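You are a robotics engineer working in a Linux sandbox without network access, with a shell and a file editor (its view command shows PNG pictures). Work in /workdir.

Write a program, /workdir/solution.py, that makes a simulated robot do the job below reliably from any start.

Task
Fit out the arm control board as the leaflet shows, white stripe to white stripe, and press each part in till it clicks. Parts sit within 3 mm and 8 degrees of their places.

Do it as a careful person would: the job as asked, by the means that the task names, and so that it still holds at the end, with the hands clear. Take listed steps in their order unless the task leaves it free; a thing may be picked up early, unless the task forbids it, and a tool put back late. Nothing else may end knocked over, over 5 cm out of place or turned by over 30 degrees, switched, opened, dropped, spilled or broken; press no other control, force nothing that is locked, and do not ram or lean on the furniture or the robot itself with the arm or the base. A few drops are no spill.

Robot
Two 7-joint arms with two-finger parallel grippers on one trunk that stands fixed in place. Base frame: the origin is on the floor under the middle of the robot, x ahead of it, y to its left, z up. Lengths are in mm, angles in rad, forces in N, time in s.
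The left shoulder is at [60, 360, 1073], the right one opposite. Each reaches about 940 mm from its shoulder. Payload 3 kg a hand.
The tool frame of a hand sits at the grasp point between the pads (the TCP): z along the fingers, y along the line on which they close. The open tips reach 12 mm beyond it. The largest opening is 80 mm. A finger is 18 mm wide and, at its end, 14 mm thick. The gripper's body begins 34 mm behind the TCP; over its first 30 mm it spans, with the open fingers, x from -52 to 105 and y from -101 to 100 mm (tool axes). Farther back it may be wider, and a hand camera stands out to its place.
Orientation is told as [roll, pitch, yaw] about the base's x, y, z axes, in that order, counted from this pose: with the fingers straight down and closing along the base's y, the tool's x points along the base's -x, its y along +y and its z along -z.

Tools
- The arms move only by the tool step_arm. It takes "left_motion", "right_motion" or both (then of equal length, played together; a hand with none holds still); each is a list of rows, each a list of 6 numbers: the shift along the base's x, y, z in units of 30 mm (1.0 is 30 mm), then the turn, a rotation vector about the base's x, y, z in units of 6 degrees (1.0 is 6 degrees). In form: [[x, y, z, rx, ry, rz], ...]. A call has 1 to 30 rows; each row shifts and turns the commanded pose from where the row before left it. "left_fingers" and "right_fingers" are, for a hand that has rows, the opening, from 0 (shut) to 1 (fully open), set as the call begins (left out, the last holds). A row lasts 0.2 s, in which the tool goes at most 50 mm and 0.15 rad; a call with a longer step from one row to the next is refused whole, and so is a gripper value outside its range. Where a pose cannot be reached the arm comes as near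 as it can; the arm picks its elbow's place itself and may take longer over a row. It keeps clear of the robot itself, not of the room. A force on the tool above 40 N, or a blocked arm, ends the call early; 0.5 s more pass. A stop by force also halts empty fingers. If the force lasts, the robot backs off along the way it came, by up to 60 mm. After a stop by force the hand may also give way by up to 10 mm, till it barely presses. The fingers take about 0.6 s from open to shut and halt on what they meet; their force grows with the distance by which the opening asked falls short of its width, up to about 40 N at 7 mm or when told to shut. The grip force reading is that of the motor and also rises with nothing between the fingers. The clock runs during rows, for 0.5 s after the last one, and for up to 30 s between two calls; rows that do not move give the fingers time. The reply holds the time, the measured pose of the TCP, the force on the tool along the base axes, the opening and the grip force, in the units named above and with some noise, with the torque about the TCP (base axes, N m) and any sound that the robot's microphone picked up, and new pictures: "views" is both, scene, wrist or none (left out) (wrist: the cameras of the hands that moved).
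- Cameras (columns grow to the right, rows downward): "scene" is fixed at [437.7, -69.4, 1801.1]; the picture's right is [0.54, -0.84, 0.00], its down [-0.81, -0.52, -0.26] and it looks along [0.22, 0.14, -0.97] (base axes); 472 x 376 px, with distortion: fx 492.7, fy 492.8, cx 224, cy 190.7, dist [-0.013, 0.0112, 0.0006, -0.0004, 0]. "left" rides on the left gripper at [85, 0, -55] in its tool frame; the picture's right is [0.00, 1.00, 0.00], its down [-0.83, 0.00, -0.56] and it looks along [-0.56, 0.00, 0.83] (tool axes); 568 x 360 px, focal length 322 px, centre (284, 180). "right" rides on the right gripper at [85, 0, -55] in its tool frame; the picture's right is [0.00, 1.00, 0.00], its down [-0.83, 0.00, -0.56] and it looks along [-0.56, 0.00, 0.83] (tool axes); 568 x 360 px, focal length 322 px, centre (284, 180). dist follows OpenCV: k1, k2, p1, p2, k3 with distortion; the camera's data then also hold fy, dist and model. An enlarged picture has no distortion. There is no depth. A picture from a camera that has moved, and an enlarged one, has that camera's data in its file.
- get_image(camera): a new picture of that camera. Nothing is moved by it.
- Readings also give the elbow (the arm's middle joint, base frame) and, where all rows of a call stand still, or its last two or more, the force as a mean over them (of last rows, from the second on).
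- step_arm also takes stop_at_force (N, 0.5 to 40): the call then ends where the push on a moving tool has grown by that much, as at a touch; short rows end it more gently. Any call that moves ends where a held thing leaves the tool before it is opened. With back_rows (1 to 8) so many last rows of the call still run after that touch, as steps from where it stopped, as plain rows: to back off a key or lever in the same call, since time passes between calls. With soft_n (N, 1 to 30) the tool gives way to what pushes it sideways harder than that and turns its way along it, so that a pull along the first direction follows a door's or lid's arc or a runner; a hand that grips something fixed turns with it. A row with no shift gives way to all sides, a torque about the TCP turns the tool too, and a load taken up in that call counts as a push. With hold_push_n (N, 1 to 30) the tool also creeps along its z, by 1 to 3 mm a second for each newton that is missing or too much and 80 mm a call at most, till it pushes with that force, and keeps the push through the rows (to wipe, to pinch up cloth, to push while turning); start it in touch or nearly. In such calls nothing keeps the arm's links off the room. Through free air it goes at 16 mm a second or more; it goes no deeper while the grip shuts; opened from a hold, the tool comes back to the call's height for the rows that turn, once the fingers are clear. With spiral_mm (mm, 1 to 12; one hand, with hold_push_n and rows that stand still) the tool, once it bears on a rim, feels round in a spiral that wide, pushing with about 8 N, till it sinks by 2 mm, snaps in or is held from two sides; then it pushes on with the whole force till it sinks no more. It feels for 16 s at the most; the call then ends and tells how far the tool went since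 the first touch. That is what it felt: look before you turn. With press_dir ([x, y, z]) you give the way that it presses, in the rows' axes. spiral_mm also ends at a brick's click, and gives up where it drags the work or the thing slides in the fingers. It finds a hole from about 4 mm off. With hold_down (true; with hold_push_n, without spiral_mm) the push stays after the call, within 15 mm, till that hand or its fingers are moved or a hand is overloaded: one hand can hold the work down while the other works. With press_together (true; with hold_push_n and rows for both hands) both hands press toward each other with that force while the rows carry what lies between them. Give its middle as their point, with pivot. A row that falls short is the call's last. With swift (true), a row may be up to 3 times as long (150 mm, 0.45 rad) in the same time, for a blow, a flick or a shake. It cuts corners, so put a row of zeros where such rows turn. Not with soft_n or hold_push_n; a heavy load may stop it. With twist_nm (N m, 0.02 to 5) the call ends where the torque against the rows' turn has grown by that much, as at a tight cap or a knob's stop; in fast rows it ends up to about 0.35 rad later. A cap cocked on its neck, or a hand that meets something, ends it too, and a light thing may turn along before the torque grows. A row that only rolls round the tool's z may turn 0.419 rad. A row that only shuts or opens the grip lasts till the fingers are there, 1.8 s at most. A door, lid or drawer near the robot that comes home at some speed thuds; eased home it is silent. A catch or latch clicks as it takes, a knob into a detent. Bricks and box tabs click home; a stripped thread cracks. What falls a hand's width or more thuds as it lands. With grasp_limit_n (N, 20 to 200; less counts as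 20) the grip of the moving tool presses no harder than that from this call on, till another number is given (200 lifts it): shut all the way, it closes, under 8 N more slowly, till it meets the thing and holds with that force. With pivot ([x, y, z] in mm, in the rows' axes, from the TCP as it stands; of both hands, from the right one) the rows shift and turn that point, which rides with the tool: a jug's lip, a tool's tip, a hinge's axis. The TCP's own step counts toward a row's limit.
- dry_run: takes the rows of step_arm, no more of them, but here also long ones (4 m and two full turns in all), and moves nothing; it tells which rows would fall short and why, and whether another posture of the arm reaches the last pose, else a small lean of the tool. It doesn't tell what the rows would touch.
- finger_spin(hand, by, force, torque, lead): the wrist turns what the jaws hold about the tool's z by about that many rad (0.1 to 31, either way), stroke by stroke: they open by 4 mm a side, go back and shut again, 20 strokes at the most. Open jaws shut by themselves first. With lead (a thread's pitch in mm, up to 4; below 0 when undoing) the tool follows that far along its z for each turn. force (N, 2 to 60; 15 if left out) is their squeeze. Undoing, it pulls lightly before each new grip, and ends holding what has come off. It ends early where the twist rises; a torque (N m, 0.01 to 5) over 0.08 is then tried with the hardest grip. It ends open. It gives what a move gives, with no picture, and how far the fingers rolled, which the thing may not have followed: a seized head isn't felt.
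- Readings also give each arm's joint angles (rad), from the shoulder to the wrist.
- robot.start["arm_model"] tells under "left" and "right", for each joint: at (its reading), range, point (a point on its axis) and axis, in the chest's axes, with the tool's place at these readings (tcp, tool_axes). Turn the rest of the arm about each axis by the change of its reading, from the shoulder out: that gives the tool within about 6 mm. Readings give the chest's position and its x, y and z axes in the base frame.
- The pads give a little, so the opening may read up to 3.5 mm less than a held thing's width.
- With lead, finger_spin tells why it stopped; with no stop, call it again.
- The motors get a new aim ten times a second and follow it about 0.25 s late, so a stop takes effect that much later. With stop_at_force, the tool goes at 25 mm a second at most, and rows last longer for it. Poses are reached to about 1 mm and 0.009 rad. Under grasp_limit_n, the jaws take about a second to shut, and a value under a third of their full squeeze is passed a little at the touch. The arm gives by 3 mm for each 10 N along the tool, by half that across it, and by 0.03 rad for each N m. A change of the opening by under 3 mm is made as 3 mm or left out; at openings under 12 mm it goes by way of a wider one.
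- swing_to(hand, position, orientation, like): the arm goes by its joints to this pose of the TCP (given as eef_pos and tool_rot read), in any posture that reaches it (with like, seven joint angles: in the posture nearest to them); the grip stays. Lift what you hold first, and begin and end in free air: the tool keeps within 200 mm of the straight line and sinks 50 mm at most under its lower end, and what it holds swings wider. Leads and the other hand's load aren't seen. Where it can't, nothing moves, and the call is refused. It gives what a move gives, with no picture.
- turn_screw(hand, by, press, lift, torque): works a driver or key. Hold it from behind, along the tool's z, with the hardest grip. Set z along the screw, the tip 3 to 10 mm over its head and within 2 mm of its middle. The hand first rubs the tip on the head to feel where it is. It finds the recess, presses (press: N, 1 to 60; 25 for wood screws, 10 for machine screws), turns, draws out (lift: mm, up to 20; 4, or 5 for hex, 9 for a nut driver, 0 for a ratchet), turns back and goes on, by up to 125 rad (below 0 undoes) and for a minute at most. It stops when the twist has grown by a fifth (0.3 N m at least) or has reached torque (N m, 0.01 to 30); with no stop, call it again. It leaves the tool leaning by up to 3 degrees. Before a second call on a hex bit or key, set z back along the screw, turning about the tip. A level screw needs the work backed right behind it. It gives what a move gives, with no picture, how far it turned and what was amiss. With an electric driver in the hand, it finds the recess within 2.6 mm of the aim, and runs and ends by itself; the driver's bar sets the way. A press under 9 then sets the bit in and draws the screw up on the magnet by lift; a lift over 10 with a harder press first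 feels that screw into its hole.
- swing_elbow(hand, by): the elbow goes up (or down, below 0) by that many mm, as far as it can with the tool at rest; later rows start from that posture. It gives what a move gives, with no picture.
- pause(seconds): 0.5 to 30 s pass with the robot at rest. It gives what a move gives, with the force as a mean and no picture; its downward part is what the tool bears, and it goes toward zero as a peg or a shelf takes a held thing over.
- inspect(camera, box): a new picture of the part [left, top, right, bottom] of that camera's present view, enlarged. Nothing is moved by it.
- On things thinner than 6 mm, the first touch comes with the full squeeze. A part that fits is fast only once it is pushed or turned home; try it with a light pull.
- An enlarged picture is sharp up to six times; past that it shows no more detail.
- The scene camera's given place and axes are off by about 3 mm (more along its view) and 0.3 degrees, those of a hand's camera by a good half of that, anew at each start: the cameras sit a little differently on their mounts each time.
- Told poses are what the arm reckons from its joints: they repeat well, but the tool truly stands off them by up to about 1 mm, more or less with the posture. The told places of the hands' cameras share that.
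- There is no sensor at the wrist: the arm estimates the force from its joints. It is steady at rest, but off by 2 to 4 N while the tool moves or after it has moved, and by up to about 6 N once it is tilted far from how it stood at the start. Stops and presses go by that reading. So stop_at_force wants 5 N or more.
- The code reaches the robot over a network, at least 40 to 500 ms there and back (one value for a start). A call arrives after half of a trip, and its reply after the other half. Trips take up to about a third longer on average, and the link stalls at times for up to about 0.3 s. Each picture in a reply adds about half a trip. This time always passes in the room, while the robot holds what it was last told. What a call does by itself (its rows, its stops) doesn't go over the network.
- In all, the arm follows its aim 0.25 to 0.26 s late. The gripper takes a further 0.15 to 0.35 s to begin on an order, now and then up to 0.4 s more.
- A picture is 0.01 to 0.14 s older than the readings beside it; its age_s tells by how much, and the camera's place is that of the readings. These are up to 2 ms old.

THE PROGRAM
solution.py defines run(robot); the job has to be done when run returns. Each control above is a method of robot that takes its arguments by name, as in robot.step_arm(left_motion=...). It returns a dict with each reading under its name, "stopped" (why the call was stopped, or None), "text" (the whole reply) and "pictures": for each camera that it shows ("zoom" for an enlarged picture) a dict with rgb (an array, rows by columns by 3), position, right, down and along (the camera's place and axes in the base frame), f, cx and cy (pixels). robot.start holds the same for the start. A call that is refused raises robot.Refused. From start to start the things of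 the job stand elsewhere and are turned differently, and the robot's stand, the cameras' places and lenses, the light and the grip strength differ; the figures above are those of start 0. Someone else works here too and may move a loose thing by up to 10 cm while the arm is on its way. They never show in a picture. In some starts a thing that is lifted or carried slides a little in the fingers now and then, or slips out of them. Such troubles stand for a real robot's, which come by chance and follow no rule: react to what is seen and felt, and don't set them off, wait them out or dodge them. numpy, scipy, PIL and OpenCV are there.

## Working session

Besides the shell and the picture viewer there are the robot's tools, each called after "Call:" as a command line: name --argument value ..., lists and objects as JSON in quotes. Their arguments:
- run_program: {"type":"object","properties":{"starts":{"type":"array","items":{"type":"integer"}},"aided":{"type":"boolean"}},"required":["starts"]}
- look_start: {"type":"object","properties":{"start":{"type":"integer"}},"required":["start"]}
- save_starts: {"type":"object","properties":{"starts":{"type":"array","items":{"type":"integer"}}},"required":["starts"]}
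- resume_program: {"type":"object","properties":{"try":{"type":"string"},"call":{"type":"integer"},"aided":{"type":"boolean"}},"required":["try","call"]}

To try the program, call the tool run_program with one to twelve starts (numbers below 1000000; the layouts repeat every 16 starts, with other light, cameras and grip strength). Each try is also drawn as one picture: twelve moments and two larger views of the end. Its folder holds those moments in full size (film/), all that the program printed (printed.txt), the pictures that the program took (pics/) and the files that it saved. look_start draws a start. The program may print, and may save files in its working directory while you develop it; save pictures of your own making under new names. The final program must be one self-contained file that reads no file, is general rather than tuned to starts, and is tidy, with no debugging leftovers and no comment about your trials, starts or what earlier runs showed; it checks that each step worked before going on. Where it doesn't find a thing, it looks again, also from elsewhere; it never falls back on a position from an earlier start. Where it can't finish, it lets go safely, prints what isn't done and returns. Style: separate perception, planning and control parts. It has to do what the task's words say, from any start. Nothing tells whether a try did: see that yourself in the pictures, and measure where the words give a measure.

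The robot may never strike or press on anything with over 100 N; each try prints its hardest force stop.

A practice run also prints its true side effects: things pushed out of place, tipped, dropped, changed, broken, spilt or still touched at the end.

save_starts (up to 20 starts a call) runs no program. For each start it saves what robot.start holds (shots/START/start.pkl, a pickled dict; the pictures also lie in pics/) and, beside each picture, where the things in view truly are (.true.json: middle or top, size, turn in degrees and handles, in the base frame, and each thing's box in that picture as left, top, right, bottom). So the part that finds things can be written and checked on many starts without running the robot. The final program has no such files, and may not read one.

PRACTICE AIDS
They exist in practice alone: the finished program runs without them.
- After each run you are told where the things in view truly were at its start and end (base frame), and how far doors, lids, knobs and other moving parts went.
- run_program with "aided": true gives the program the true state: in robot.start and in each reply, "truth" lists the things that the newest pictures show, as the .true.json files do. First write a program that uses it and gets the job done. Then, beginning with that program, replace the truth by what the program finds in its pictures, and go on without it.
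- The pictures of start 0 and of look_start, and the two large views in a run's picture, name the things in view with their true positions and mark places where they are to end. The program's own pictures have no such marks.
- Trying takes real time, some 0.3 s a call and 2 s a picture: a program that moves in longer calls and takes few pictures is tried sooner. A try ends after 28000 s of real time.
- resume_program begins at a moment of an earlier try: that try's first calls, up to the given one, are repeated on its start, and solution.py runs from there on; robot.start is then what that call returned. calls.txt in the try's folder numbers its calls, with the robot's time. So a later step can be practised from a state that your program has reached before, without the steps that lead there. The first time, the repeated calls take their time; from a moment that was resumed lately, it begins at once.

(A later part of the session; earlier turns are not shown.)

```bash
cd /workdir; wc -l runs/037_start57/log.txt; tail -n 90 runs/037_start57/log.txt | cut -c1-220
```

```text
665 runs/037_start57/log.txt
[1618 2331s] PICK right 15 A fuse [ 622.4 -193.8  749.7] cost 2.20 aside area 30.00 lean 0.00
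[1621 2334s] confirm 1 15 A fuse [ 622.4 -193.7  749.7] sc -28 sup 0.58 like 0.29 riv 0.00 moved [0.1 0.1 0. ] 1deg | true blade fu [-0.6 -0.7  0.7] tilt 85/85
[1627 2340s] inspect 2 15 A fuse [ 622.3 -194.   749.6] sc 2406 sup 0.75 like 0.90 riv 0.31  | true blade fu [-0.7 -1.   0.6] tilt 86/85
[1627 2343s] PICK right 15 A fuse [ 622.3 -194.   749.6] cost 2.17 aside area 30.00 lean 0.00
[1630 2347s] confirm 1 15 A fuse [ 622.3 -193.8  749.7] sc -4 sup 0.59 like 0.29 riv 0.00 moved [0.  0.2 0.2] 1deg | true blade fu [-0.7 -0.8  0.7] tilt 85/85
[1636 2353s] inspect 2 15 A fuse [ 622.5 -194.   749.7] sc 2390 sup 0.74 like 0.88 riv 0.29  | true blade fu [-0.5 -1.   0.7] tilt 86/85
[1636 2356s] PICK right 15 A fuse [ 622.5 -194.   749.7] cost 2.26 aside area 30.00 lean 0.00
[1639 2360s] confirm 1 15 A fuse [ 622.4 -193.8  749.9] sc 61 sup 0.60 like 0.33 riv 0.00 moved [-0.1  0.2  0.1] 1deg | true blade fu [-0.6 -0.8  0.9] tilt 85/85
[1645 2366s] inspect 2 15 A fuse [ 622.5 -193.9  749.7] sc 2390 sup 0.74 like 0.88 riv 0.30  | true blade fu [-0.5 -0.9  0.7] tilt 86/85
[1645 2368s] PICK right 15 A fuse [ 622.5 -193.9  749.7] cost 2.27 aside area 30.00 lean 0.00
[1648 2371s] confirm 1 15 A fuse [ 622.4 -193.7  749.9] sc -58 sup 0.57 like 0.28 riv 0.00 moved [-0.1  0.2  0.2] 1deg | true blade fu [-0.6 -0.7  0.9] tilt 85/85
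[1654 2378s] inspect 2 15 A fuse [ 622.3 -193.8  749.5] sc 2418 sup 0.76 like 0.90 riv 0.33  | true blade fu [-0.7 -0.8  0.5] tilt 86/85
[1654 2380s] PICK right 15 A fuse [ 622.3 -193.8  749.5] cost 2.20 aside area 30.00 lean 0.00
[1657 2383s] confirm 1 15 A fuse [ 622.2 -193.6  749.8] sc 54 sup 0.60 like 0.33 riv 0.00 moved [-0.1  0.2  0.2] 1deg | true blade fu [-0.8 -0.6  0.8] tilt 85/85
[1663 2388s] inspect 2 15 A fuse [ 622.4 -194.1  749.9] sc 2375 sup 0.73 like 0.88 riv 0.29  | true blade fu [-0.6 -1.1  0.9] tilt 85/85
[1663 2391s] PICK right 15 A fuse [ 622.4 -194.1  749.9] cost 2.28 aside area 30.00 lean 0.00
[1666 2395s] confirm 1 15 A fuse [ 622.4 -193.9  749.8] sc -57 sup 0.57 like 0.29 riv 0.00 moved [-0.   0.1 -0.1] 0deg | true blade fu [-0.6 -0.9  0.8] tilt 85/85
[1672 2402s] inspect 2 15 A fuse [ 622.4 -193.8  749.5] sc 2427 sup 0.76 like 0.90 riv 0.32  | true blade fu [-0.6 -0.8  0.5] tilt 86/85
[1672 2404s] PICK right 15 A fuse [ 622.4 -193.8  749.5] cost 2.20 aside area 30.00 lean 0.00
[1675 2407s] confirm 1 15 A fuse [ 622.4 -193.8  749.6] sc 8 sup 0.59 like 0.30 riv 0.00 moved [-0.   0.1  0.1] 1deg | true blade fu [-0.6 -0.8  0.6] tilt 85/85
[1681 2414s] inspect 2 15 A fuse [ 622.5 -194.1  749.7] sc 2381 sup 0.74 like 0.88 riv 0.36  | true blade fu [-0.5 -1.1  0.7] tilt 86/85
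[1681 2416s] PICK right 15 A fuse [ 622.5 -194.1  749.7] cost 2.28 aside area 30.00 lean 0.00
[1684 2419s] confirm 1 15 A fuse [ 622.2 -193.8  749.8] sc -83 sup 0.57 like 0.27 riv 0.00 moved [-0.3  0.3  0.1] 1deg | true blade fu [-0.8 -0.8  0.8] tilt 85/85
[1690 2425s] inspect 2 15 A fuse [ 622.4 -194.   749.5] sc 2375 sup 0.74 like 0.88 riv 0.31  | true blade fu [-0.6 -1.   0.5] tilt 86/85
[1690 2427s] PICK right 15 A fuse [ 622.4 -194.   749.5] cost 2.26 aside area 30.00 lean 0.00
[1693 2431s] confirm 1 15 A fuse [ 622.4 -193.8  749.7] sc 145 sup 0.63 like 0.35 riv 0.00 moved [0.  0.3 0.1] 1deg | true blade fu [-0.6 -0.8  0.7] tilt 85/85
[1699 2437s] inspect 2 15 A fuse [ 622.6 -194.1  749.9] sc 2389 sup 0.74 like 0.88 riv 0.30  | true blade fu [-0.4 -1.1  0.9] tilt 86/85
[1699 2439s] PICK right 15 A fuse [ 622.6 -194.1  749.9] cost 2.28 aside area 30.00 lean 0.00
[1702 2443s] confirm 1 15 A fuse [ 622.5 -193.8  750.1] sc 76 sup 0.59 like 0.33 riv 0.00 moved [-0.   0.3  0.2] 1deg | true blade fu [-0.5 -0.8  1.1] tilt 85/85
[1708 2449s] inspect 2 15 A fuse [ 622.3 -194.   749.6] sc 2412 sup 0.76 like 0.90 riv 0.34  | true blade fu [-0.7 -1.   0.6] tilt 86/85
[1708 2451s] PICK right 15 A fuse [ 622.3 -194.   749.6] cost 2.17 aside area 30.00 lean 0.00
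[1711 2454s] confirm 1 15 A fuse [ 622.3 -193.8  749.7] sc 149 sup 0.64 like 0.36 riv 0.00 moved [-0.   0.2  0.1] 1deg | true blade fu [-0.7 -0.8  0.7] tilt 85/85
[1717 2461s] inspect 2 15 A fuse [ 622.4 -194.1  749.9] sc 2392 sup 0.74 like 0.89 riv 0.30  | true blade fu [-0.6 -1.1  0.9] tilt 85/85
[1717 2463s] PICK right 15 A fuse [ 622.4 -194.1  749.9] cost 2.28 aside area 30.00 lean 0.00
[1720 2466s] confirm 1 15 A fuse [ 622.3 -193.9  749.9] sc 131 sup 0.62 like 0.35 riv 0.00 moved [-0.   0.2 -0. ] 1deg | true blade fu [-0.7 -0.9  0.9] tilt 85/85
[1726 2473s] inspect 2 15 A fuse [ 622.1 -193.8  749.5] sc 2421 sup 0.76 like 0.91 riv 0.32  | true blade fu [-0.9 -0.8  0.5] tilt 86/85
[1726 2474s] PICK right 15 A fuse [ 622.1 -193.8  749.5] cost 2.22 aside area 30.00 lean 0.00
[1729 2478s] confirm 1 15 A fuse [ 622.3 -193.6  749.7] sc -100 sup 0.56 like 0.26 riv 0.00 moved [0.2 0.1 0.2] 1deg | true blade fu [-0.7 -0.6  0.7] tilt 85/85
[1735 2484s] inspect 2 15 A fuse [ 622.6 -194.1  749.5] sc 2366 sup 0.74 like 0.89 riv 0.29  | true blade fu [-0.4 -1.1  0.5] tilt 86/85
[1735 2486s] PICK right 15 A fuse [ 622.6 -194.1  749.5] cost 2.30 aside area 30.00 lean 0.00
[1738 2489s] confirm 1 15 A fuse [ 622.5 -193.8  749.8] sc -41 sup 0.58 like 0.28 riv 0.00 moved [-0.1  0.4  0.3] 1deg | true blade fu [-0.5 -0.8  0.8] tilt 85/85
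[1744 2497s] inspect 2 15 A fuse [ 622.5 -194.   749.5] sc 2374 sup 0.74 like 0.88 riv 0.35  | true blade fu [-0.5 -1.   0.5] tilt 86/85
[1744 2499s] PICK right 15 A fuse [ 622.5 -194.   749.5] cost 2.26 aside area 30.00 lean 0.00
[1747 2502s] confirm 1 15 A fuse [ 622.4 -193.8  749.8] sc -73 sup 0.58 like 0.27 riv 0.00 moved [-0.1  0.2  0.3] 1deg | true blade fu [-0.6 -0.8  0.8] tilt 85/85
[1753 2508s] inspect 2 15 A fuse [ 622.5 -194.   749.9] sc 2404 sup 0.74 like 0.88 riv 0.30  | true blade fu [-0.5 -1.   0.9] tilt 86/85
[1753 2510s] PICK right 15 A fuse [ 622.5 -194.   749.9] cost 2.25 aside area 30.00 lean 0.00
[1756 2513s] confirm 1 15 A fuse [ 622.5 -193.8  750. ] sc 70 sup 0.60 like 0.33 riv 0.00 moved [0.  0.2 0. ] 1deg | true blade fu [-0.5 -0.8  1. ] tilt 85/85
[1762 2520s] inspect 2 15 A fuse [ 622.2 -193.5  749.3] sc 2406 sup 0.76 like 0.90 riv 0.38  | true blade fu [-0.8 -0.5  0.3] tilt 86/85
[1762 2522s] PICK right 15 A fuse [ 622.2 -193.5  749.3] cost 2.27 aside area 30.00 lean 0.00
[1765 2526s] confirm 1 15 A fuse [ 622.3 -193.5  749.5] sc 22 sup 0.59 like 0.31 riv 0.00 moved [0.2 0.1 0.2] 1deg | true blade fu [-0.7 -0.5  0.5] tilt 85/85
[1771 2533s] inspect 2 15 A fuse [ 622.4 -194.   749.6] sc 2429 sup 0.76 like 0.90 riv 0.31  | true blade fu [-0.6 -1.   0.6] tilt 86/85
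[1771 2535s] PICK right 15 A fuse [ 622.4 -194.   749.6] cost 2.17 aside area 30.00 lean 0.00
[1774 2540s] confirm 1 15 A fuse [ 622.5 -193.8  749.6] sc -153 sup 0.55 like 0.25 riv 0.00 moved [0.  0.2 0.1] 1deg | true blade fu [-0.5 -0.8  0.6] tilt 85/85
[1780 2548s] inspect 2 15 A fuse [ 622.6 -193.9  749.5] sc 2378 sup 0.74 like 0.89 riv 0.30  | true blade fu [-0.4 -0.9  0.5] tilt 86/85
[1780 2549s] PICK right 15 A fuse [ 622.6 -193.9  749.5] cost 2.27 aside area 30.00 lean 0.00
[1783 2554s] confirm 1 15 A fuse [ 622.4 -193.7  749.6] sc 47 sup 0.60 like 0.32 riv 0.00 moved [-0.2  0.2  0.1] 1deg | true blade fu [-0.6 -0.7  0.6] tilt 85/85
[1789 2561s] inspect 2 15 A fuse [ 622.4 -193.9  749.6] sc 2388 sup 0.75 like 0.88 riv 0.29  | true blade fu [-0.6 -0.9  0.6] tilt 86/85
[1789 2563s] PICK right 15 A fuse [ 622.4 -193.9  749.6] cost 2.28 aside area 30.00 lean 0.00
[1792 2567s] confirm 1 15 A fuse [ 622.5 -193.7  749.8] sc -8 sup 0.58 like 0.30 riv 0.00 moved [0.1 0.2 0.2] 1deg | true blade fu [-0.5 -0.7  0.8] tilt 85/85
[1798 2573s] inspect 2 15 A fuse [ 622.4 -194.1  749.3] sc 2344 sup 0.74 like 0.88 riv 0.28  | true blade fu [-0.6 -1.1  0.3] tilt 85/85
[1798 2575s] PICK right 15 A fuse [ 622.4 -194.1  749.3] cost 2.28 aside area 30.00 lean 0.00
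[1801 2579s] confirm 1 15 A fuse [ 622.6 -193.6  749.7] sc 98 sup 0.61 like 0.33 riv 0.00 moved [0.1 0.4 0.4] 1deg | true blade fu [-0.4 -0.6  0.7] tilt 85/85
[1807 2587s] inspect 2 15 A fuse [ 622.3 -193.9  749.5] sc 2385 sup 0.74 like 0.88 riv 0.30  | true blade fu [-0.7 -0.9  0.5] tilt 85/85
[1807 2589s] PICK right 15 A fuse [ 622.3 -193.9  749.5] cost 2.28 aside area 30.00 lean 0.00
[1810 2593s] confirm 1 15 A fuse [ 622.4 -193.6  749.7] sc 13 sup 0.58 like 0.30 riv 0.00 moved [0.  0.3 0.3] 1deg | true blade fu [-0.6 -0.6  0.7] tilt 85/85
[1816 2600s] inspect 2 15 A fuse [ 622.5 -194.1  749.7] sc 2402 sup 0.75 like 0.88 riv 0.31  | true blade fu [-0.5 -1.1  0.7] tilt 86/85
[1816 2602s] PICK right 15 A fuse [ 622.5 -194.1  749.7] cost 2.27 aside area 30.00 lean 0.00
[1819 2606s] confirm 1 15 A fuse [ 622.2 -193.9  749.8] sc 100 sup 0.61 like 0.34 riv 0.00 moved [-0.2  0.2  0. ] 1deg | true blade fu [-0.8 -0.9  0.8] tilt 85/85
[1825 2615s] inspect 2 15 A fuse [ 622.4 -193.8  749.2] sc 2358 sup 0.73 like 0.88 riv 0.28  | true blade fu [-0.6 -0.8  0.2] tilt 86/85
[1825 2617s] PICK right 15 A fuse [ 622.4 -193.8  749.3] cost 2.31 aside area 30.00 lean 0.00
[1828 2623s] confirm 1 15 A fuse [ 622.3 -193.6  749.6] sc 141 sup 0.62 like 0.35 riv 0.00 moved [-0.2  0.2  0.3] 1deg | true blade fu [-0.7 -0.6  0.6] tilt 85/85
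[1834 2631s] inspect 2 15 A fuse [ 622.3 -194.   749.9] sc 2386 sup 0.73 like 0.88 riv 0.31  | true blade fu [-0.7 -1.   0.9] tilt 86/85
[1834 2634s] PICK right 15 A fuse [ 622.3 -194.   749.9] cost 2.25 aside area 30.00 lean 0.00
[1837 2638s] confirm 1 15 A fuse [ 622.5 -193.9  749.7] sc 143 sup 0.62 like 0.35 riv 0.00 moved [ 0.1  0.1 -0.2] 1deg | true blade fu [-0.5 -0.9  0.7] tilt 85/85
[1843 2646s] inspect 2 15 A fuse [ 622.2 -193.8  749.7] sc 2427 sup 0.76 like 0.90 riv 0.31  | true blade fu [-0.8 -0.8  0.7] tilt 86/85
[1843 2649s] PICK right 15 A fuse [ 622.2 -193.8  749.7] cost 2.21 aside area 30.00 lean 0.00
[1846 2654s] confirm 1 15 A fuse [ 622.2 -193.7  749.8] sc 35 sup 0.60 like 0.31 riv 0.00 moved [-0.   0.1  0.1] 1deg | true blade fu [-0.8 -0.7  0.8] tilt 85/85
[1852 2661s] inspect 2 15 A fuse [ 622.1 -193.9  749.7] sc 2434 sup 0.76 like 0.90 riv 0.31  | true blade fu [-0.9 -0.9  0.7] tilt 86/85
[1852 2664s] PICK right 15 A fuse [ 622.1 -193.9  749.7] cost 2.18 aside area 30.00 lean 0.00
[1855 2669s] confirm 1 15 A fuse [ 622.4 -193.7  749.9] sc -17 sup 0.58 like 0.29 riv 0.00 moved [0.3 0.3 0.2] 1deg | true blade fu [-0.6 -0.7  0.9] tilt 85/85
[1861 2677s] inspect 2 15 A fuse [ 622.2 -193.8  749.6] sc 2427 sup 0.76 like 0.91 riv 0.30  | true blade fu [-0.8 -0.8  0.6] tilt 86/85
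[1861 2680s] PICK right 15 A fuse [ 622.2 -193.8  749.6] cost 2.22 aside area 30.00 lean 0.00
[1864 2685s] confirm 1 15 A fuse [ 622.3 -193.7  749.6] sc -4 sup 0.58 like 0.31 riv 0.00 moved [0.1 0.1 0. ] 1deg | true blade fu [-0.7 -0.7  0.6] tilt 85/85
[1870 2693s] inspect 2 15 A fuse [ 622.2 -193.9  749.4] sc 2404 sup 0.76 like 0.91 riv 0.32  | true blade fu [-0.8 -0.9  0.4] tilt 86/85
[1875 2702s] swing right [ 0.5  0.4 -1.2  2.   0.4  1.  -0.9] [ 520.8 -700.7 1010. ]
[1876 2705s] swung [-0.7  0.1  0.   2.1 -0.   0.9 -0.6] [ 520.1 -700.2 1010.3]
Not done: 15 A fuse at (-12, -84) on the board
Not done: fan at (14, 18) on the board
Not done: arming plug at (54, -84) on the board
[1876 2705s] END calltime 2240.13 cpu 423.56 MB 564
```

```bash
cd /workdir; wc -l src/*; cat src/80_job.py
```

```text
    19 src/00_head.py
   186 src/10_geom.py
    88 src/20_solid.py
   197 src/25_kit.py
    46 src/27_hand.py
   249 src/30_see.py
   308 src/35_recognise.py
    37 src/37_find.py
    73 src/40_bench.py
   113 src/50_route.py
   278 src/55_grasp.py
   183 src/57_plan.py
   210 src/60_arm.py
   143 src/65_scout.py
   250 src/70_handle.py
   109 src/80_job.py
  2489 total


# ======================================================================================
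# The job
# ======================================================================================

class Job:
    """Fills the seats one by one; each move is chosen from what the hands hold and what lies where."""

    MOVES = 24

    def __init__(self, robot):
        self.bench = Bench()
        self.arms = [Arm(robot, side, self.bench) for side in ("left", "right")]
        self.arms[0].other, self.arms[1].other = self.arms[::-1]
        self.scout = Scout(self.arms, self.bench)
        self.handler = Handler(self.arms, self.bench, self.scout)
        self.open_seats = [seat for step in STEPS for seat in step]
        self.failures, self.trying, self.aside, self.mishaps = [], None, False, 0

    def work(self):
        self.scout.prepare()
        self.scout.survey(rounds=2)
        for step in STEPS:
            for seat in step + step:
                if seat in self.open_seats and self.fill(seat):
                    self.open_seats.remove(seat)
            if any(seat in self.open_seats for seat in step):
                return

    def fill(self, seat):
        """Tells whether the seat could be filled."""
        self.failures = []
        for _ in range(self.MOVES):
            self.trying = None
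            checkpoint(self)  #DBG
            try:
                if self.advance(seat):
                    return True
            except Trouble as trouble:
                print(f"{seat}: {trouble}")
                if isinstance(trouble, DeadEnd):
                    break
                if self.trying is not None:
                    self.failures.append(self.trying)
                self.mishaps += 1
                self.aside |= self.mishaps > 2
        return False

    def advance(self, seat):
        """Makes the next move toward filling a seat; tells whether it is filled."""
        holder = next((arm for arm in self.arms if arm.held), None)
        if holder is None:
            self.fetch(seat)
            return False
        if holder.reading["stopped"]:
            holder.shut()
        self.handler.check_hold(holder)
        if holder.held.kind is seat.kind and not self.aside:
            home = plan_press(holder, seat, self.bench, self.failures)
            if home is not None:
                self.trying = inverse(holder.held.pose)
                say('INSERT', holder.side, str(seat))  #DBG
                return self.handler.insert(holder, seat, home)
            takes = plan_presses(holder.other, seat, self.bench, self.failures)
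            plan = plan_pass(holder, holder.other, grasp_of(holder), takes, self.bench)
            if plan:
                self.trying = plan.take.tools
                say('PASS', holder.side, plan.cost, plan.station[:3, 3])  #DBG
                self.handler.hand_over(holder, plan, takes)
                return False
        say('PUT DOWN', holder.side)  #DBG
        self.handler.put_down(holder)
        return False

    def fetch(self, seat):
        if not any(part.kind is seat.kind for part in self.bench.loose):
            self.scout.survey([seat.kind])
        plan = plan_next_pick(seat, self.arms, self.bench, self.failures)
        if plan is None:
            self.bench.loose.clear()
            self.scout.survey()
            raise DeadEnd("no such part could be found and grasped")
        self.trying, self.aside, self.mishaps = plan.grasp.tools, plan.aside, 0
        say('PICK', plan.arm.side, plan.part.kind.name, plan.part.middle, 'cost', plan.cost, 'aside' * plan.aside, 'area', plan.grasp.area, 'lean', lean(plan.part.pose @ plan.grasp.tools))  #DBG
        self.handler.pick(plan)

    def finish(self):
        """Lays down what is still held, takes the hands away and tells what is not done."""
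        for arm in self.arms:
            if arm.held:
                with suppress(Trouble):
                    self.handler.let_go(arm)
        _final(self)  #DBG
        for arm in self.arms:
            with suppress(Trouble):
                arm.park()
        for seat in self.open_seats:
            print(f"Not done: {seat}")


def run(robot):
    job = Job(robot)
    try:
        job.work()
    except (Trouble, robot.Refused) as trouble:
        print(f"Stopped: {trouble}")
    finally:
        job.finish()
```

```bash
cd /workdir; cat src/65_scout.py src/70_handle.py
```

```text
ABOVE = np.vstack([UP, directions(range(0, 360, 45), (80,))])
SLANTED = directions(range(0, 360, 30), (48, 60))


def span_of(kind):
    return 140 if kind is FAN else 95


class Scout:
    """Looks at the bench with the hand cameras and keeps the record of it true."""

    def __init__(self, arms, bench):
        self.arms, self.bench = arms, bench

    def prepare(self):
        """Tunes both cameras, and finds the board and the leaflet that stands behind it."""
        views = []
        for arm in self.arms[::-1]:
            arm.other.park()
            self.tune(arm)
            for azimuth in (180, 70 * arm.sign):
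                if arm.face(self.bench.board[:3, 3], directions(azimuth + np.array([0, -25, 25]), (60, 70)), 230):
                    views.append(arm.picture())
                    views[-1].screens = [arm.body, arm.other.body]
            fitted = fit(BOARD, self.bench.board, views, (10, 4, 1.5), (10, 10, 10, 0.02, 0.02, 3), slack=0.7)
            say('board', fitted.pose[:3, 3], np.degrees(rotvec(fitted.pose[:3, :3])), fitted.support, fitted.shifts.ravel())  #DBG
            if fitted.support < 0.3:
                raise Trouble("the board could not be measured")
            self.bench.board = fitted.pose
        for distance, aside in ((380, 0), (430, 60), (340, -60)):
            arm = self.aim(apply(self.bench.board, (265, aside, 111)), directions((180, 165, 195), (30, 40)), distance)
            self.bench.leaflet = arm and find_leaflet(arm.picture(), self.bench.board)
            if self.bench.leaflet is not None:
                break

    def tune(self, arm):
        """Gets a camera's colours and place right, and the board's rough pose if it is not known yet."""
        calibrated = False
        for x, y in ((600, 0), (620, 120), (620, -120), (520, 0), (720, 0)):
            target = np.array([x, y, 750.0]) if self.bench.board is None else self.bench.board[:3, 3] + (x - 640, y, 0)
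            if not arm.face(target, ABOVE, 400):
                continue
            view = arm.picture()
            gains = white_balance(view.rgb)
            if gains is None:
                continue
            arm.gains = view.gains = gains
            calibrated = calibrated or arm.calibrate()
            if self.bench.board is None:
                self.bench.board = find_board(view)
                say('rough board', self.bench.board is not None and self.bench.board[:3, 3])  #DBG
            if calibrated and self.bench.board is not None:
                return
        if self.bench.board is None:
            raise Trouble("the board was not found")

    def aim(self, target, sides, distance, merits=0.0):
        """The arm whose camera now looks at a target; None if neither can."""
        for arm in sorted(self.arms, key=lambda arm: np.linalg.norm((arm.tool[:3, 3] - target)[:2])):
            if not arm.held and len(plan_viewpoints(arm, target, sides, distance, self.bench.obstacles())):
                arm.other.park()
                if arm.face(target, sides, distance, merits):
                    return arm
        return None

    def inspect(self, point, span=95):
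        """Looks at a point from above and from the sides till it is plain what lies there, and records that."""
        views, part = [], None
        for sides in (ABOVE, SLANTED, SLANTED, SLANTED, SLANTED):
            around_it = point + 9 * directions(range(0, 360, 45), (0,))
            merits = 4 * openness(around_it, sides, self.bench.screens() + self.bench.bodies())
            merits += 4 * novelty(point, sides, [view.eye for view in views]) if views else sides[:, 2] // 1
            arm = self.aim(point, sides, 210, merits)
            if arm is None:
                continue
            views.append(arm.picture(point, span).among(self.bench.bodies()))
            if len(views) < 2:
                continue
            part = self.bench.identify(views, point)
            show('inspect', part, views, point)  #DBG
            if part and span < span_of(part.kind) and part.likeness > 0.45:
                return self.inspect(part.middle, span_of(part.kind))
            if part is None or part.certain or len(views) == 4 or part.score < 60 * len(views):
                break
            point = part.middle
        if part is None or not part.plausible:
            return None
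        part = self.bench.rested(part)
        others = [other for other in self.bench.loose if np.linalg.norm(other.middle - part.middle) > 7]
        self.bench.loose = others + [part]
        return part

    def comb(self, middle, half_size, sides=ABOVE):
        """Looks over an area, given on the board's axes: forgets the parts that left it and records new ones."""
        bench = self.bench
        arm = self.aim(apply(bench.board, (*middle, MAT_TOP)), sides, 390, sides[:, 2] // 1)
        if arm is None:
            return
        counts = np.ceil(np.divide(half_size, (75, 105)))
        tiles = {}
        for cell in itertools.product(*(np.arange(1 - count, count, 2) / count for count in counts)):
            centre = tuple(middle + np.multiply(cell, half_size))
            tiles[centre] = arm.picture(apply(bench.board, (*centre, MAT_TOP)), 180)
        for part, view in itertools.product(bench.loose, tiles.values()):
            if part in bench.loose and is_gone(part, view.among(bench.bodies([part]))):
                say('gone', part.kind.name, part.middle)  #DBG
                bench.loose.remove(part)
        tried, half_tile = [], np.divide(half_size, counts) + 22
        for keen, (centre, view) in itertools.product((False, True), tiles.items()):
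            while self.follow_up(view, centre, half_tile, 0.15 if bench.missing() else 0.3, tried, keen):
                pass

    def follow_up(self, view, middle, half_size, least, tried, keen=False):
        """Inspects the strongest spot not yet tried at which a view shows something unknown; tells if there was one."""
        sought = self.bench.missing() if keen else ()
        spots = strange_spots(view.among(self.bench.bodies()), self.bench.board, middle, half_size, sought)
        spots = [(strength, point) for strength, point in spots
                 if strength > least and all(np.linalg.norm(point - other) > 12 for other in tried)]
        if spots:
            tried.append(max(spots, key=lambda spot: spot[0])[1])
            say('spot', keen, max(spot[0] for spot in spots), tried[-1])  #DBG
            self.inspect(tried[-1])
        return bool(spots)

    def track(self, part):
        """Finds a part that is not on the record, where it was last or else around there."""
        found = self.inspect(part.middle, span_of(part.kind))
        if found is None or found.kind is not part.kind:
            self.survey([part.kind], part.middle)

    def survey(self, kinds=KINDS, near=None, rounds=3):
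        """Searches, first near a point if one is given, till all the parts of these kinds are known."""
        areas = [((-45, 180 * side), (215, 195), sides) for sides in
                 [ABOVE, directions((165, 180, 195), (62,)), directions((60, 90, 270, 300), (65,))][:rounds]
                 for side in (1, -1)]
        if near is not None:
            areas.insert(0, (apply(inverse(self.bench.board), near)[:2], (140, 140), ABOVE))
        for area in areas:
            if not set(kinds) & set(self.bench.missing()):
                return
            self.comb(*area)


# Heights of a part over its seat: with its pins just above the socket, and clear of its neighbours.
HOVER, CLEAR = PIN_LENGTH + 3, 36.0
# What one arm keeps from the wrist and forearm of the other, beyond the usual margin.
BERTH = 45.0
# Limits of the grip: for a part that is only laid aside, and for one that is to be pressed home.
GENTLE, FIRM = 20, 200


class Handler:
    """Picks parts up, passes them on, lays them down and presses them home, and checks each move."""

    def __init__(self, arms, bench, scout):
        self.arms, self.bench, self.scout = arms, bench, scout

    def pick(self, plan):
        arm, part, grasp, bench = plan.arm, plan.part, plan.grasp, self.bench
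        arm.other.park()
        arm.open(grasp.width + 2 * PLAY)
        if not arm.travel(backed(part.pose @ grasp.tools, STANDOFF)):
            raise Trouble("there was no way to the part")
        part = self.confirm(arm, part)
        if part is None:
            return
        tools = shifted(part.pose @ grasp.tools, np.arange(0, 2.1, 0.5)[:, None] * UP)
        hands = replace(grasp, tools=tools).hands()
        costs = crowding(hands, bench.obstacles([part])) + 0.5 * np.arange(len(tools))
        goal = tools[costs.argmin()]
        arm.move(backed(goal, 32), 12)
        arm.settle(backed(goal, 32))
        left = arm.approach(goal)
        say('approach left', left, arm.force, costs)  #DBG
        bench.loose.remove(part)
        if left < 3:
            arm.shut(grasp_limit_n=GENTLE if plan.aside else FIRM)
        say('closed', arm.opening, 'width', grasp.width, arm.force)  #DBG
        if left >= 3 or not max(0.6 * grasp.width - 4, 1) < arm.opening < grasp.width + 2.5:
            arm.open(grasp.width + 2 * PLAY + 1)
            arm.move(backed(arm.aim, STANDOFF), 10)
            self.scout.track(part)
            raise Trouble("the fingers did not close on the part")
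        arm.held = part.moved(inverse(arm.tool))
        first, second = plan_lift(arm, bench.obstacles())
        arm.play(np.concatenate([line(arm.aim, first, 3), line(first, second, 5)]), stop_at_force=15)
        self.examine(arm, [arm])

    def confirm(self, arm, part):
        """Looks at a part before it is grasped; gives it as this arm sees it, or None if things have changed."""
        bench = self.bench
        bench.loose.remove(part)
        view = arm.picture(part.middle, span_of(part.kind))
        own = view.among(bench.bodies())
        seen = measure(part.kind, part.pose, patches_of(part.kind, [own], part.middle), doubt=(1, 1, 1, 3, 3, 3))
        show('confirm', seen, [view], part.middle, part)  #DBG
        if is_gone(part, own) and seen.support < 0.3:
            self.scout.survey([part.kind], part.middle)
            return None
        if not (seen.support > 0.3 and seen.likeness > 0.4 and seen.agrees(part, 3.0, 10)):
            self.scout.track(part)
            return None
        slack = [0.1] + [0.9] * len(part.views)
        part = replace(part, pose=fit(part.kind.shape, seen.pose, [own] + part.views, (2, 1, 0.7), slack=slack).pose)
        bench.loose.append(part)
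        middle = apply(inverse(bench.board), part.middle)[:2]
        return None if self.scout.follow_up(view, middle, (45, 45), 0.4, bench.blemishes) else part

    def examine(self, holder, lookers, on_board=False):
        """Measures where a held part is, true for the first of the arms that look at it; gives it in the base frame."""
        self.check_hold(holder)
        expected = holder.held.moved(holder.tool)
        views = (self.board_views if on_board else self.close_views)(lookers, expected)
        part = find_again(expected, views, 0.2 if on_board else [0.1, 1.0][:len(views)])
        show('examine', part, views, expected.middle, expected)  #DBG
        if part.support < 0.28:
            raise Trouble("the part could not be made out in the hand")
        holder.held = part.moved(inverse(holder.tool))
        return part

    def check_hold(self, arm):
        """If the fingers have shut on nothing, looks for the part that slipped from them."""
        if arm.opening > 0.8:
            return
        part, arm.held = arm.held.moved(arm.tool), None
        arm.move(backed(arm.aim, STANDOFF), 12, stop_at_force=10)
        arm.open(WIDEST)
        self.scout.survey([part.kind], part.middle)
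        raise Trouble(f"the {part.kind.name} slipped from the fingers")

    def hand_over(self, giver, plan, takes):
        """Passes the held part to the other hand, with the planned grasp or one near it."""
        taker = giver.other
        taker.park()
        if not giver.travel(plan.station @ inverse(giver.held.pose)):
            raise Trouble("there was no way to the hand-over")
        taker.open(plan.take.width + 6)
        if not taker.travel(backed(plan.station @ plan.take.tools, STANDOFF)):
            raise Trouble("there was no way to the hand-over")
        part = self.examine(giver, [taker, giver])
        give = grasp_of(giver)[0]
        takes = takes[(remoteness(takes.tools, inverse(part.pose) @ backed(taker.tool, -STANDOFF)) < 14)
                      & (takes.width == plan.take.width)]
        takes = takes.charged(meeting_cost(holding_boxes(give), takes))
        takes = takes.charged(by_family(takes, lambda some: hemming(taker, part.pose @ some.tools)))
        say('takes', len(takes), takes.cost[:1], takes.area[:1], 'planned', plan.take.cost, plan.take.area)  #DBG
        if not len(takes) or takes.cost[0] > plan.cost + 2:
            return
        goal = part.pose @ takes.tools[0]
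        taker.move(backed(goal, 32), 12)
        taker.settle(backed(goal, 32))
        left = taker.approach(goal)
        if left < 3:
            taker.shut(grasp_limit_n=FIRM)
        say('take left', left, 'closed', taker.opening, 'width', takes.width[0], taker.force, giver.force)  #DBG
        if left >= 3 or not max(takes.width[0] - 4.5, 1) < taker.opening < takes.width[0] + 1.5:
            taker.open(takes.width[0] + 7)
            taker.move(backed(taker.aim, STANDOFF), 10)
            raise Trouble("the other hand did not close on the part")
        taker.held, giver.held = part.moved(inverse(taker.tool)), None
        away = backed(giver.aim, STANDOFF)
        for spare, force in ((5, 12), (12, 20), (19, 35)):
            giver.open(give.width + spare)
            if giver.move(away, 5, stop_at_force=force):
                break

    def put_down(self, arm):
        """Lays the held part on a free spot, and looks how it came to lie."""
        arm.other.park()
        for goal in plan_put_down(arm, self.bench)[:5]:
            if arm.travel(shifted(goal, 30 * UP)):
                break
        else:
            raise Trouble("there was no place to lay the part")
        self.check_hold(arm)
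        held = arm.held
        laid, carried = self.release(arm, goal), held.moved(arm.tool)
        seen = find_again(carried, self.close_views([arm], carried), 0.1)
        show('clings', seen, seen.views, carried.middle, carried)  #DBG
        if seen.plausible and seen.agrees(carried, 18, 30):
            self.pull_off(arm, seen.moved(inverse(arm.tool)))
        else:
            self.scout.track(laid)

    def release(self, arm, goal):
        """Lowers the held part toward a goal till it touches, and lets go of it; gives it as it was then."""
        arm.approach(goal, 6)
        part, arm.held = arm.held.moved(arm.tool), None
        arm.open(arm.opening + GIVE + 8)
        arm.move(backed(arm.aim, STANDOFF), 8)
        return part

    def pull_off(self, arm, part):
        """Has the other hand take a part, given in the tool frame, that clings to an opened finger."""
        opening = arm.opening
        arm.open(60)
        arm.held = part.moved(pose((0, np.sign(part.middle[1]) * (arm.opening - opening) / 2, 0)))
        takes = grasps_of(part.kind)
        takes = takes.charged(22 / takes.area)
        plan = plan_pass(arm, arm.other, grasp_of(arm), takes, self.bench)
        if plan is None:
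            raise Trouble("the part clings to a finger")
        self.hand_over(arm, plan, takes)

    def let_go(self, arm):
        """Frees a hand: on a chosen spot, or else on the middle of the foam pad on its own side."""
        with suppress(Trouble):
            self.put_down(arm)
        spot = pose(apply(self.bench.board, (0, arm.sign * PAD_MIDDLE, FOAM_TOP + TIP)), DOWNWARD)
        if arm.held and arm.travel(shifted(spot, 100 * UP)):
            self.release(arm, spot)

    def insert(self, arm, seat, home):
        """Brings the held part over its socket and presses it in; tells whether it is home."""
        helper = arm.other
        helper.park()
        if not arm.travel(shifted(home, CLEAR * UP) @ inverse(arm.held.pose)):
            raise Trouble("there was no way to the socket")
        lookers = [arm, helper] if self.watch(helper, arm, home) else [arm]
        for _ in range(3):
            before = arm.held
            part = self.examine(arm, lookers, on_board=True)
            if not before.agrees(arm.held, 2.5, 6):
                arm.move(shifted(arm.aim, UP * max(home[2, 3] + CLEAR - part.pose[2, 3], 0)), 8)
                return False
            hover = shifted(home, HOVER * UP) @ inverse(arm.held.pose)
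            distance, angle = difference(arm.tool, hover)
            say('hover off', (arm.tool - hover)[:3, 3], angle)  #DBG
            if distance > 8:
                above = shifted(hover, UP * (arm.tool - hover)[2, 3])
                arm.move(above, 8)
                if arm.approach(hover) > 3:
                    arm.move(above, 8)
                    raise Trouble("something is in the way of the part")
            arm.settle(hover, 0.35)
            if distance < 1.5 and angle < 2:
                break
        helper.park()
        self.press(arm, Part(seat.kind, home))
        return True

    def watch(self, helper, arm, home):
        """Brings the other camera to where it sees the held part and its socket across the line of the own one."""
        part = Part(arm.held.kind, shifted(home, HOVER * UP))
        tool = part.pose @ inverse(arm.held.pose)
        sides = directions(range(0, 360, 20), (25, 38, 50))
        bodies = [(arm.body[0], tool)] + self.bench.screens() + self.bench.bodies()
        merits = (4 * openness(apply(part.pose, part.kind.shape.edge_points[:60]), sides, bodies)
                  + 3 * novelty(part.middle, sides, [(tool @ arm.mount)[:3, 3]]))
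        lowered = arm_boxes(arm, shifted(tool, -5 * UP)[None], arm.joints[None], arm.boxes)[0]
        avoid = [lowered, lowered[-2:].grown(BERTH)]
        good = merits > merits.max() - 1.6
        return any(helper.face(part.middle, sides[good], distance, merits[good], avoid) for distance in (200, 260, 320))

    def press(self, arm, part):
        """Pushes the held part straight down, ever harder, till it clicks; then lets go and looks that it stays."""
        goal, slack, unloaded = part.pose @ inverse(arm.held.pose), (arm.aim - arm.tool)[:3, 3], arm.force
        arm.clicked, step, height = False, -10 * UP, np.inf
        for _ in range(9):
            went = arm.move(shifted(arm.aim, step), 1.5, rest=2)
            hangs = (arm.tool - goal)[2, 3] > max(height - 0.6, 3)
            if went and hangs and not arm.clicked and (arm.force - unloaded)[2] < 25:
                say('   wiggle', (arm.tool - goal)[:3, 3], arm.force - unloaded)  #DBG
                went = arm.play(wiggle(arm.aim, part.middle), rest=2)
            load, height = arm.force - unloaded, (arm.tool - goal)[2, 3]
            say('   push', (arm.tool - goal)[:3, 3], load, f'{arm.opening:.1f}')  #DBG
            if arm.clicked or not went or load[2] > 33 or height < -3:
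                break
            step = np.r_[np.clip(0.3 * load[:2], -2.5, 2.5), -np.clip((35 - load[2]) / 2.2, 1.5, 5)]
        arm.move(pose(arm.tool[:3, 3] + slack, arm.aim[:3, :3]), 4, rest=1)
        say('   eased', (arm.tool - goal)[:3, 3], arm.force - unloaded)  #DBG
        if not arm.clicked:
            arm.move(shifted(arm.aim, 30 * UP), 3, stop_at_force=25)
            raise Trouble("the part did not click")
        arm.held = None
        arm.open(arm.opening + GIVE + 4)
        arm.move(backed(arm.aim, STANDOFF), 5, stop_at_force=12)
        views = self.board_views([arm], part)
        patches = patches_of(part.kind, views, part.middle)
        seen = measure(part.kind, part.pose, patches, doubt=(1, 1, 1, 2, 2, 2), slack=0.2)
        show('seated', seen, views, part.middle, part)  #DBG
        if seen.support < 0.3 and is_gone(part, views[0]):
            self.scout.survey([part.kind], part.middle)
            raise Trouble("the part did not stay in its socket")
        self.bench.fitted.append(part)

    def close_views(self, lookers, part):
        return [arm.picture(part.middle, 0.8 * span_of(part.kind)).among(self.bench.bodies()) for arm in lookers]

    def board_views(self, lookers, part):
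        return [registered(view, self.bench.board) for view in self.close_views(lookers, part)]
```

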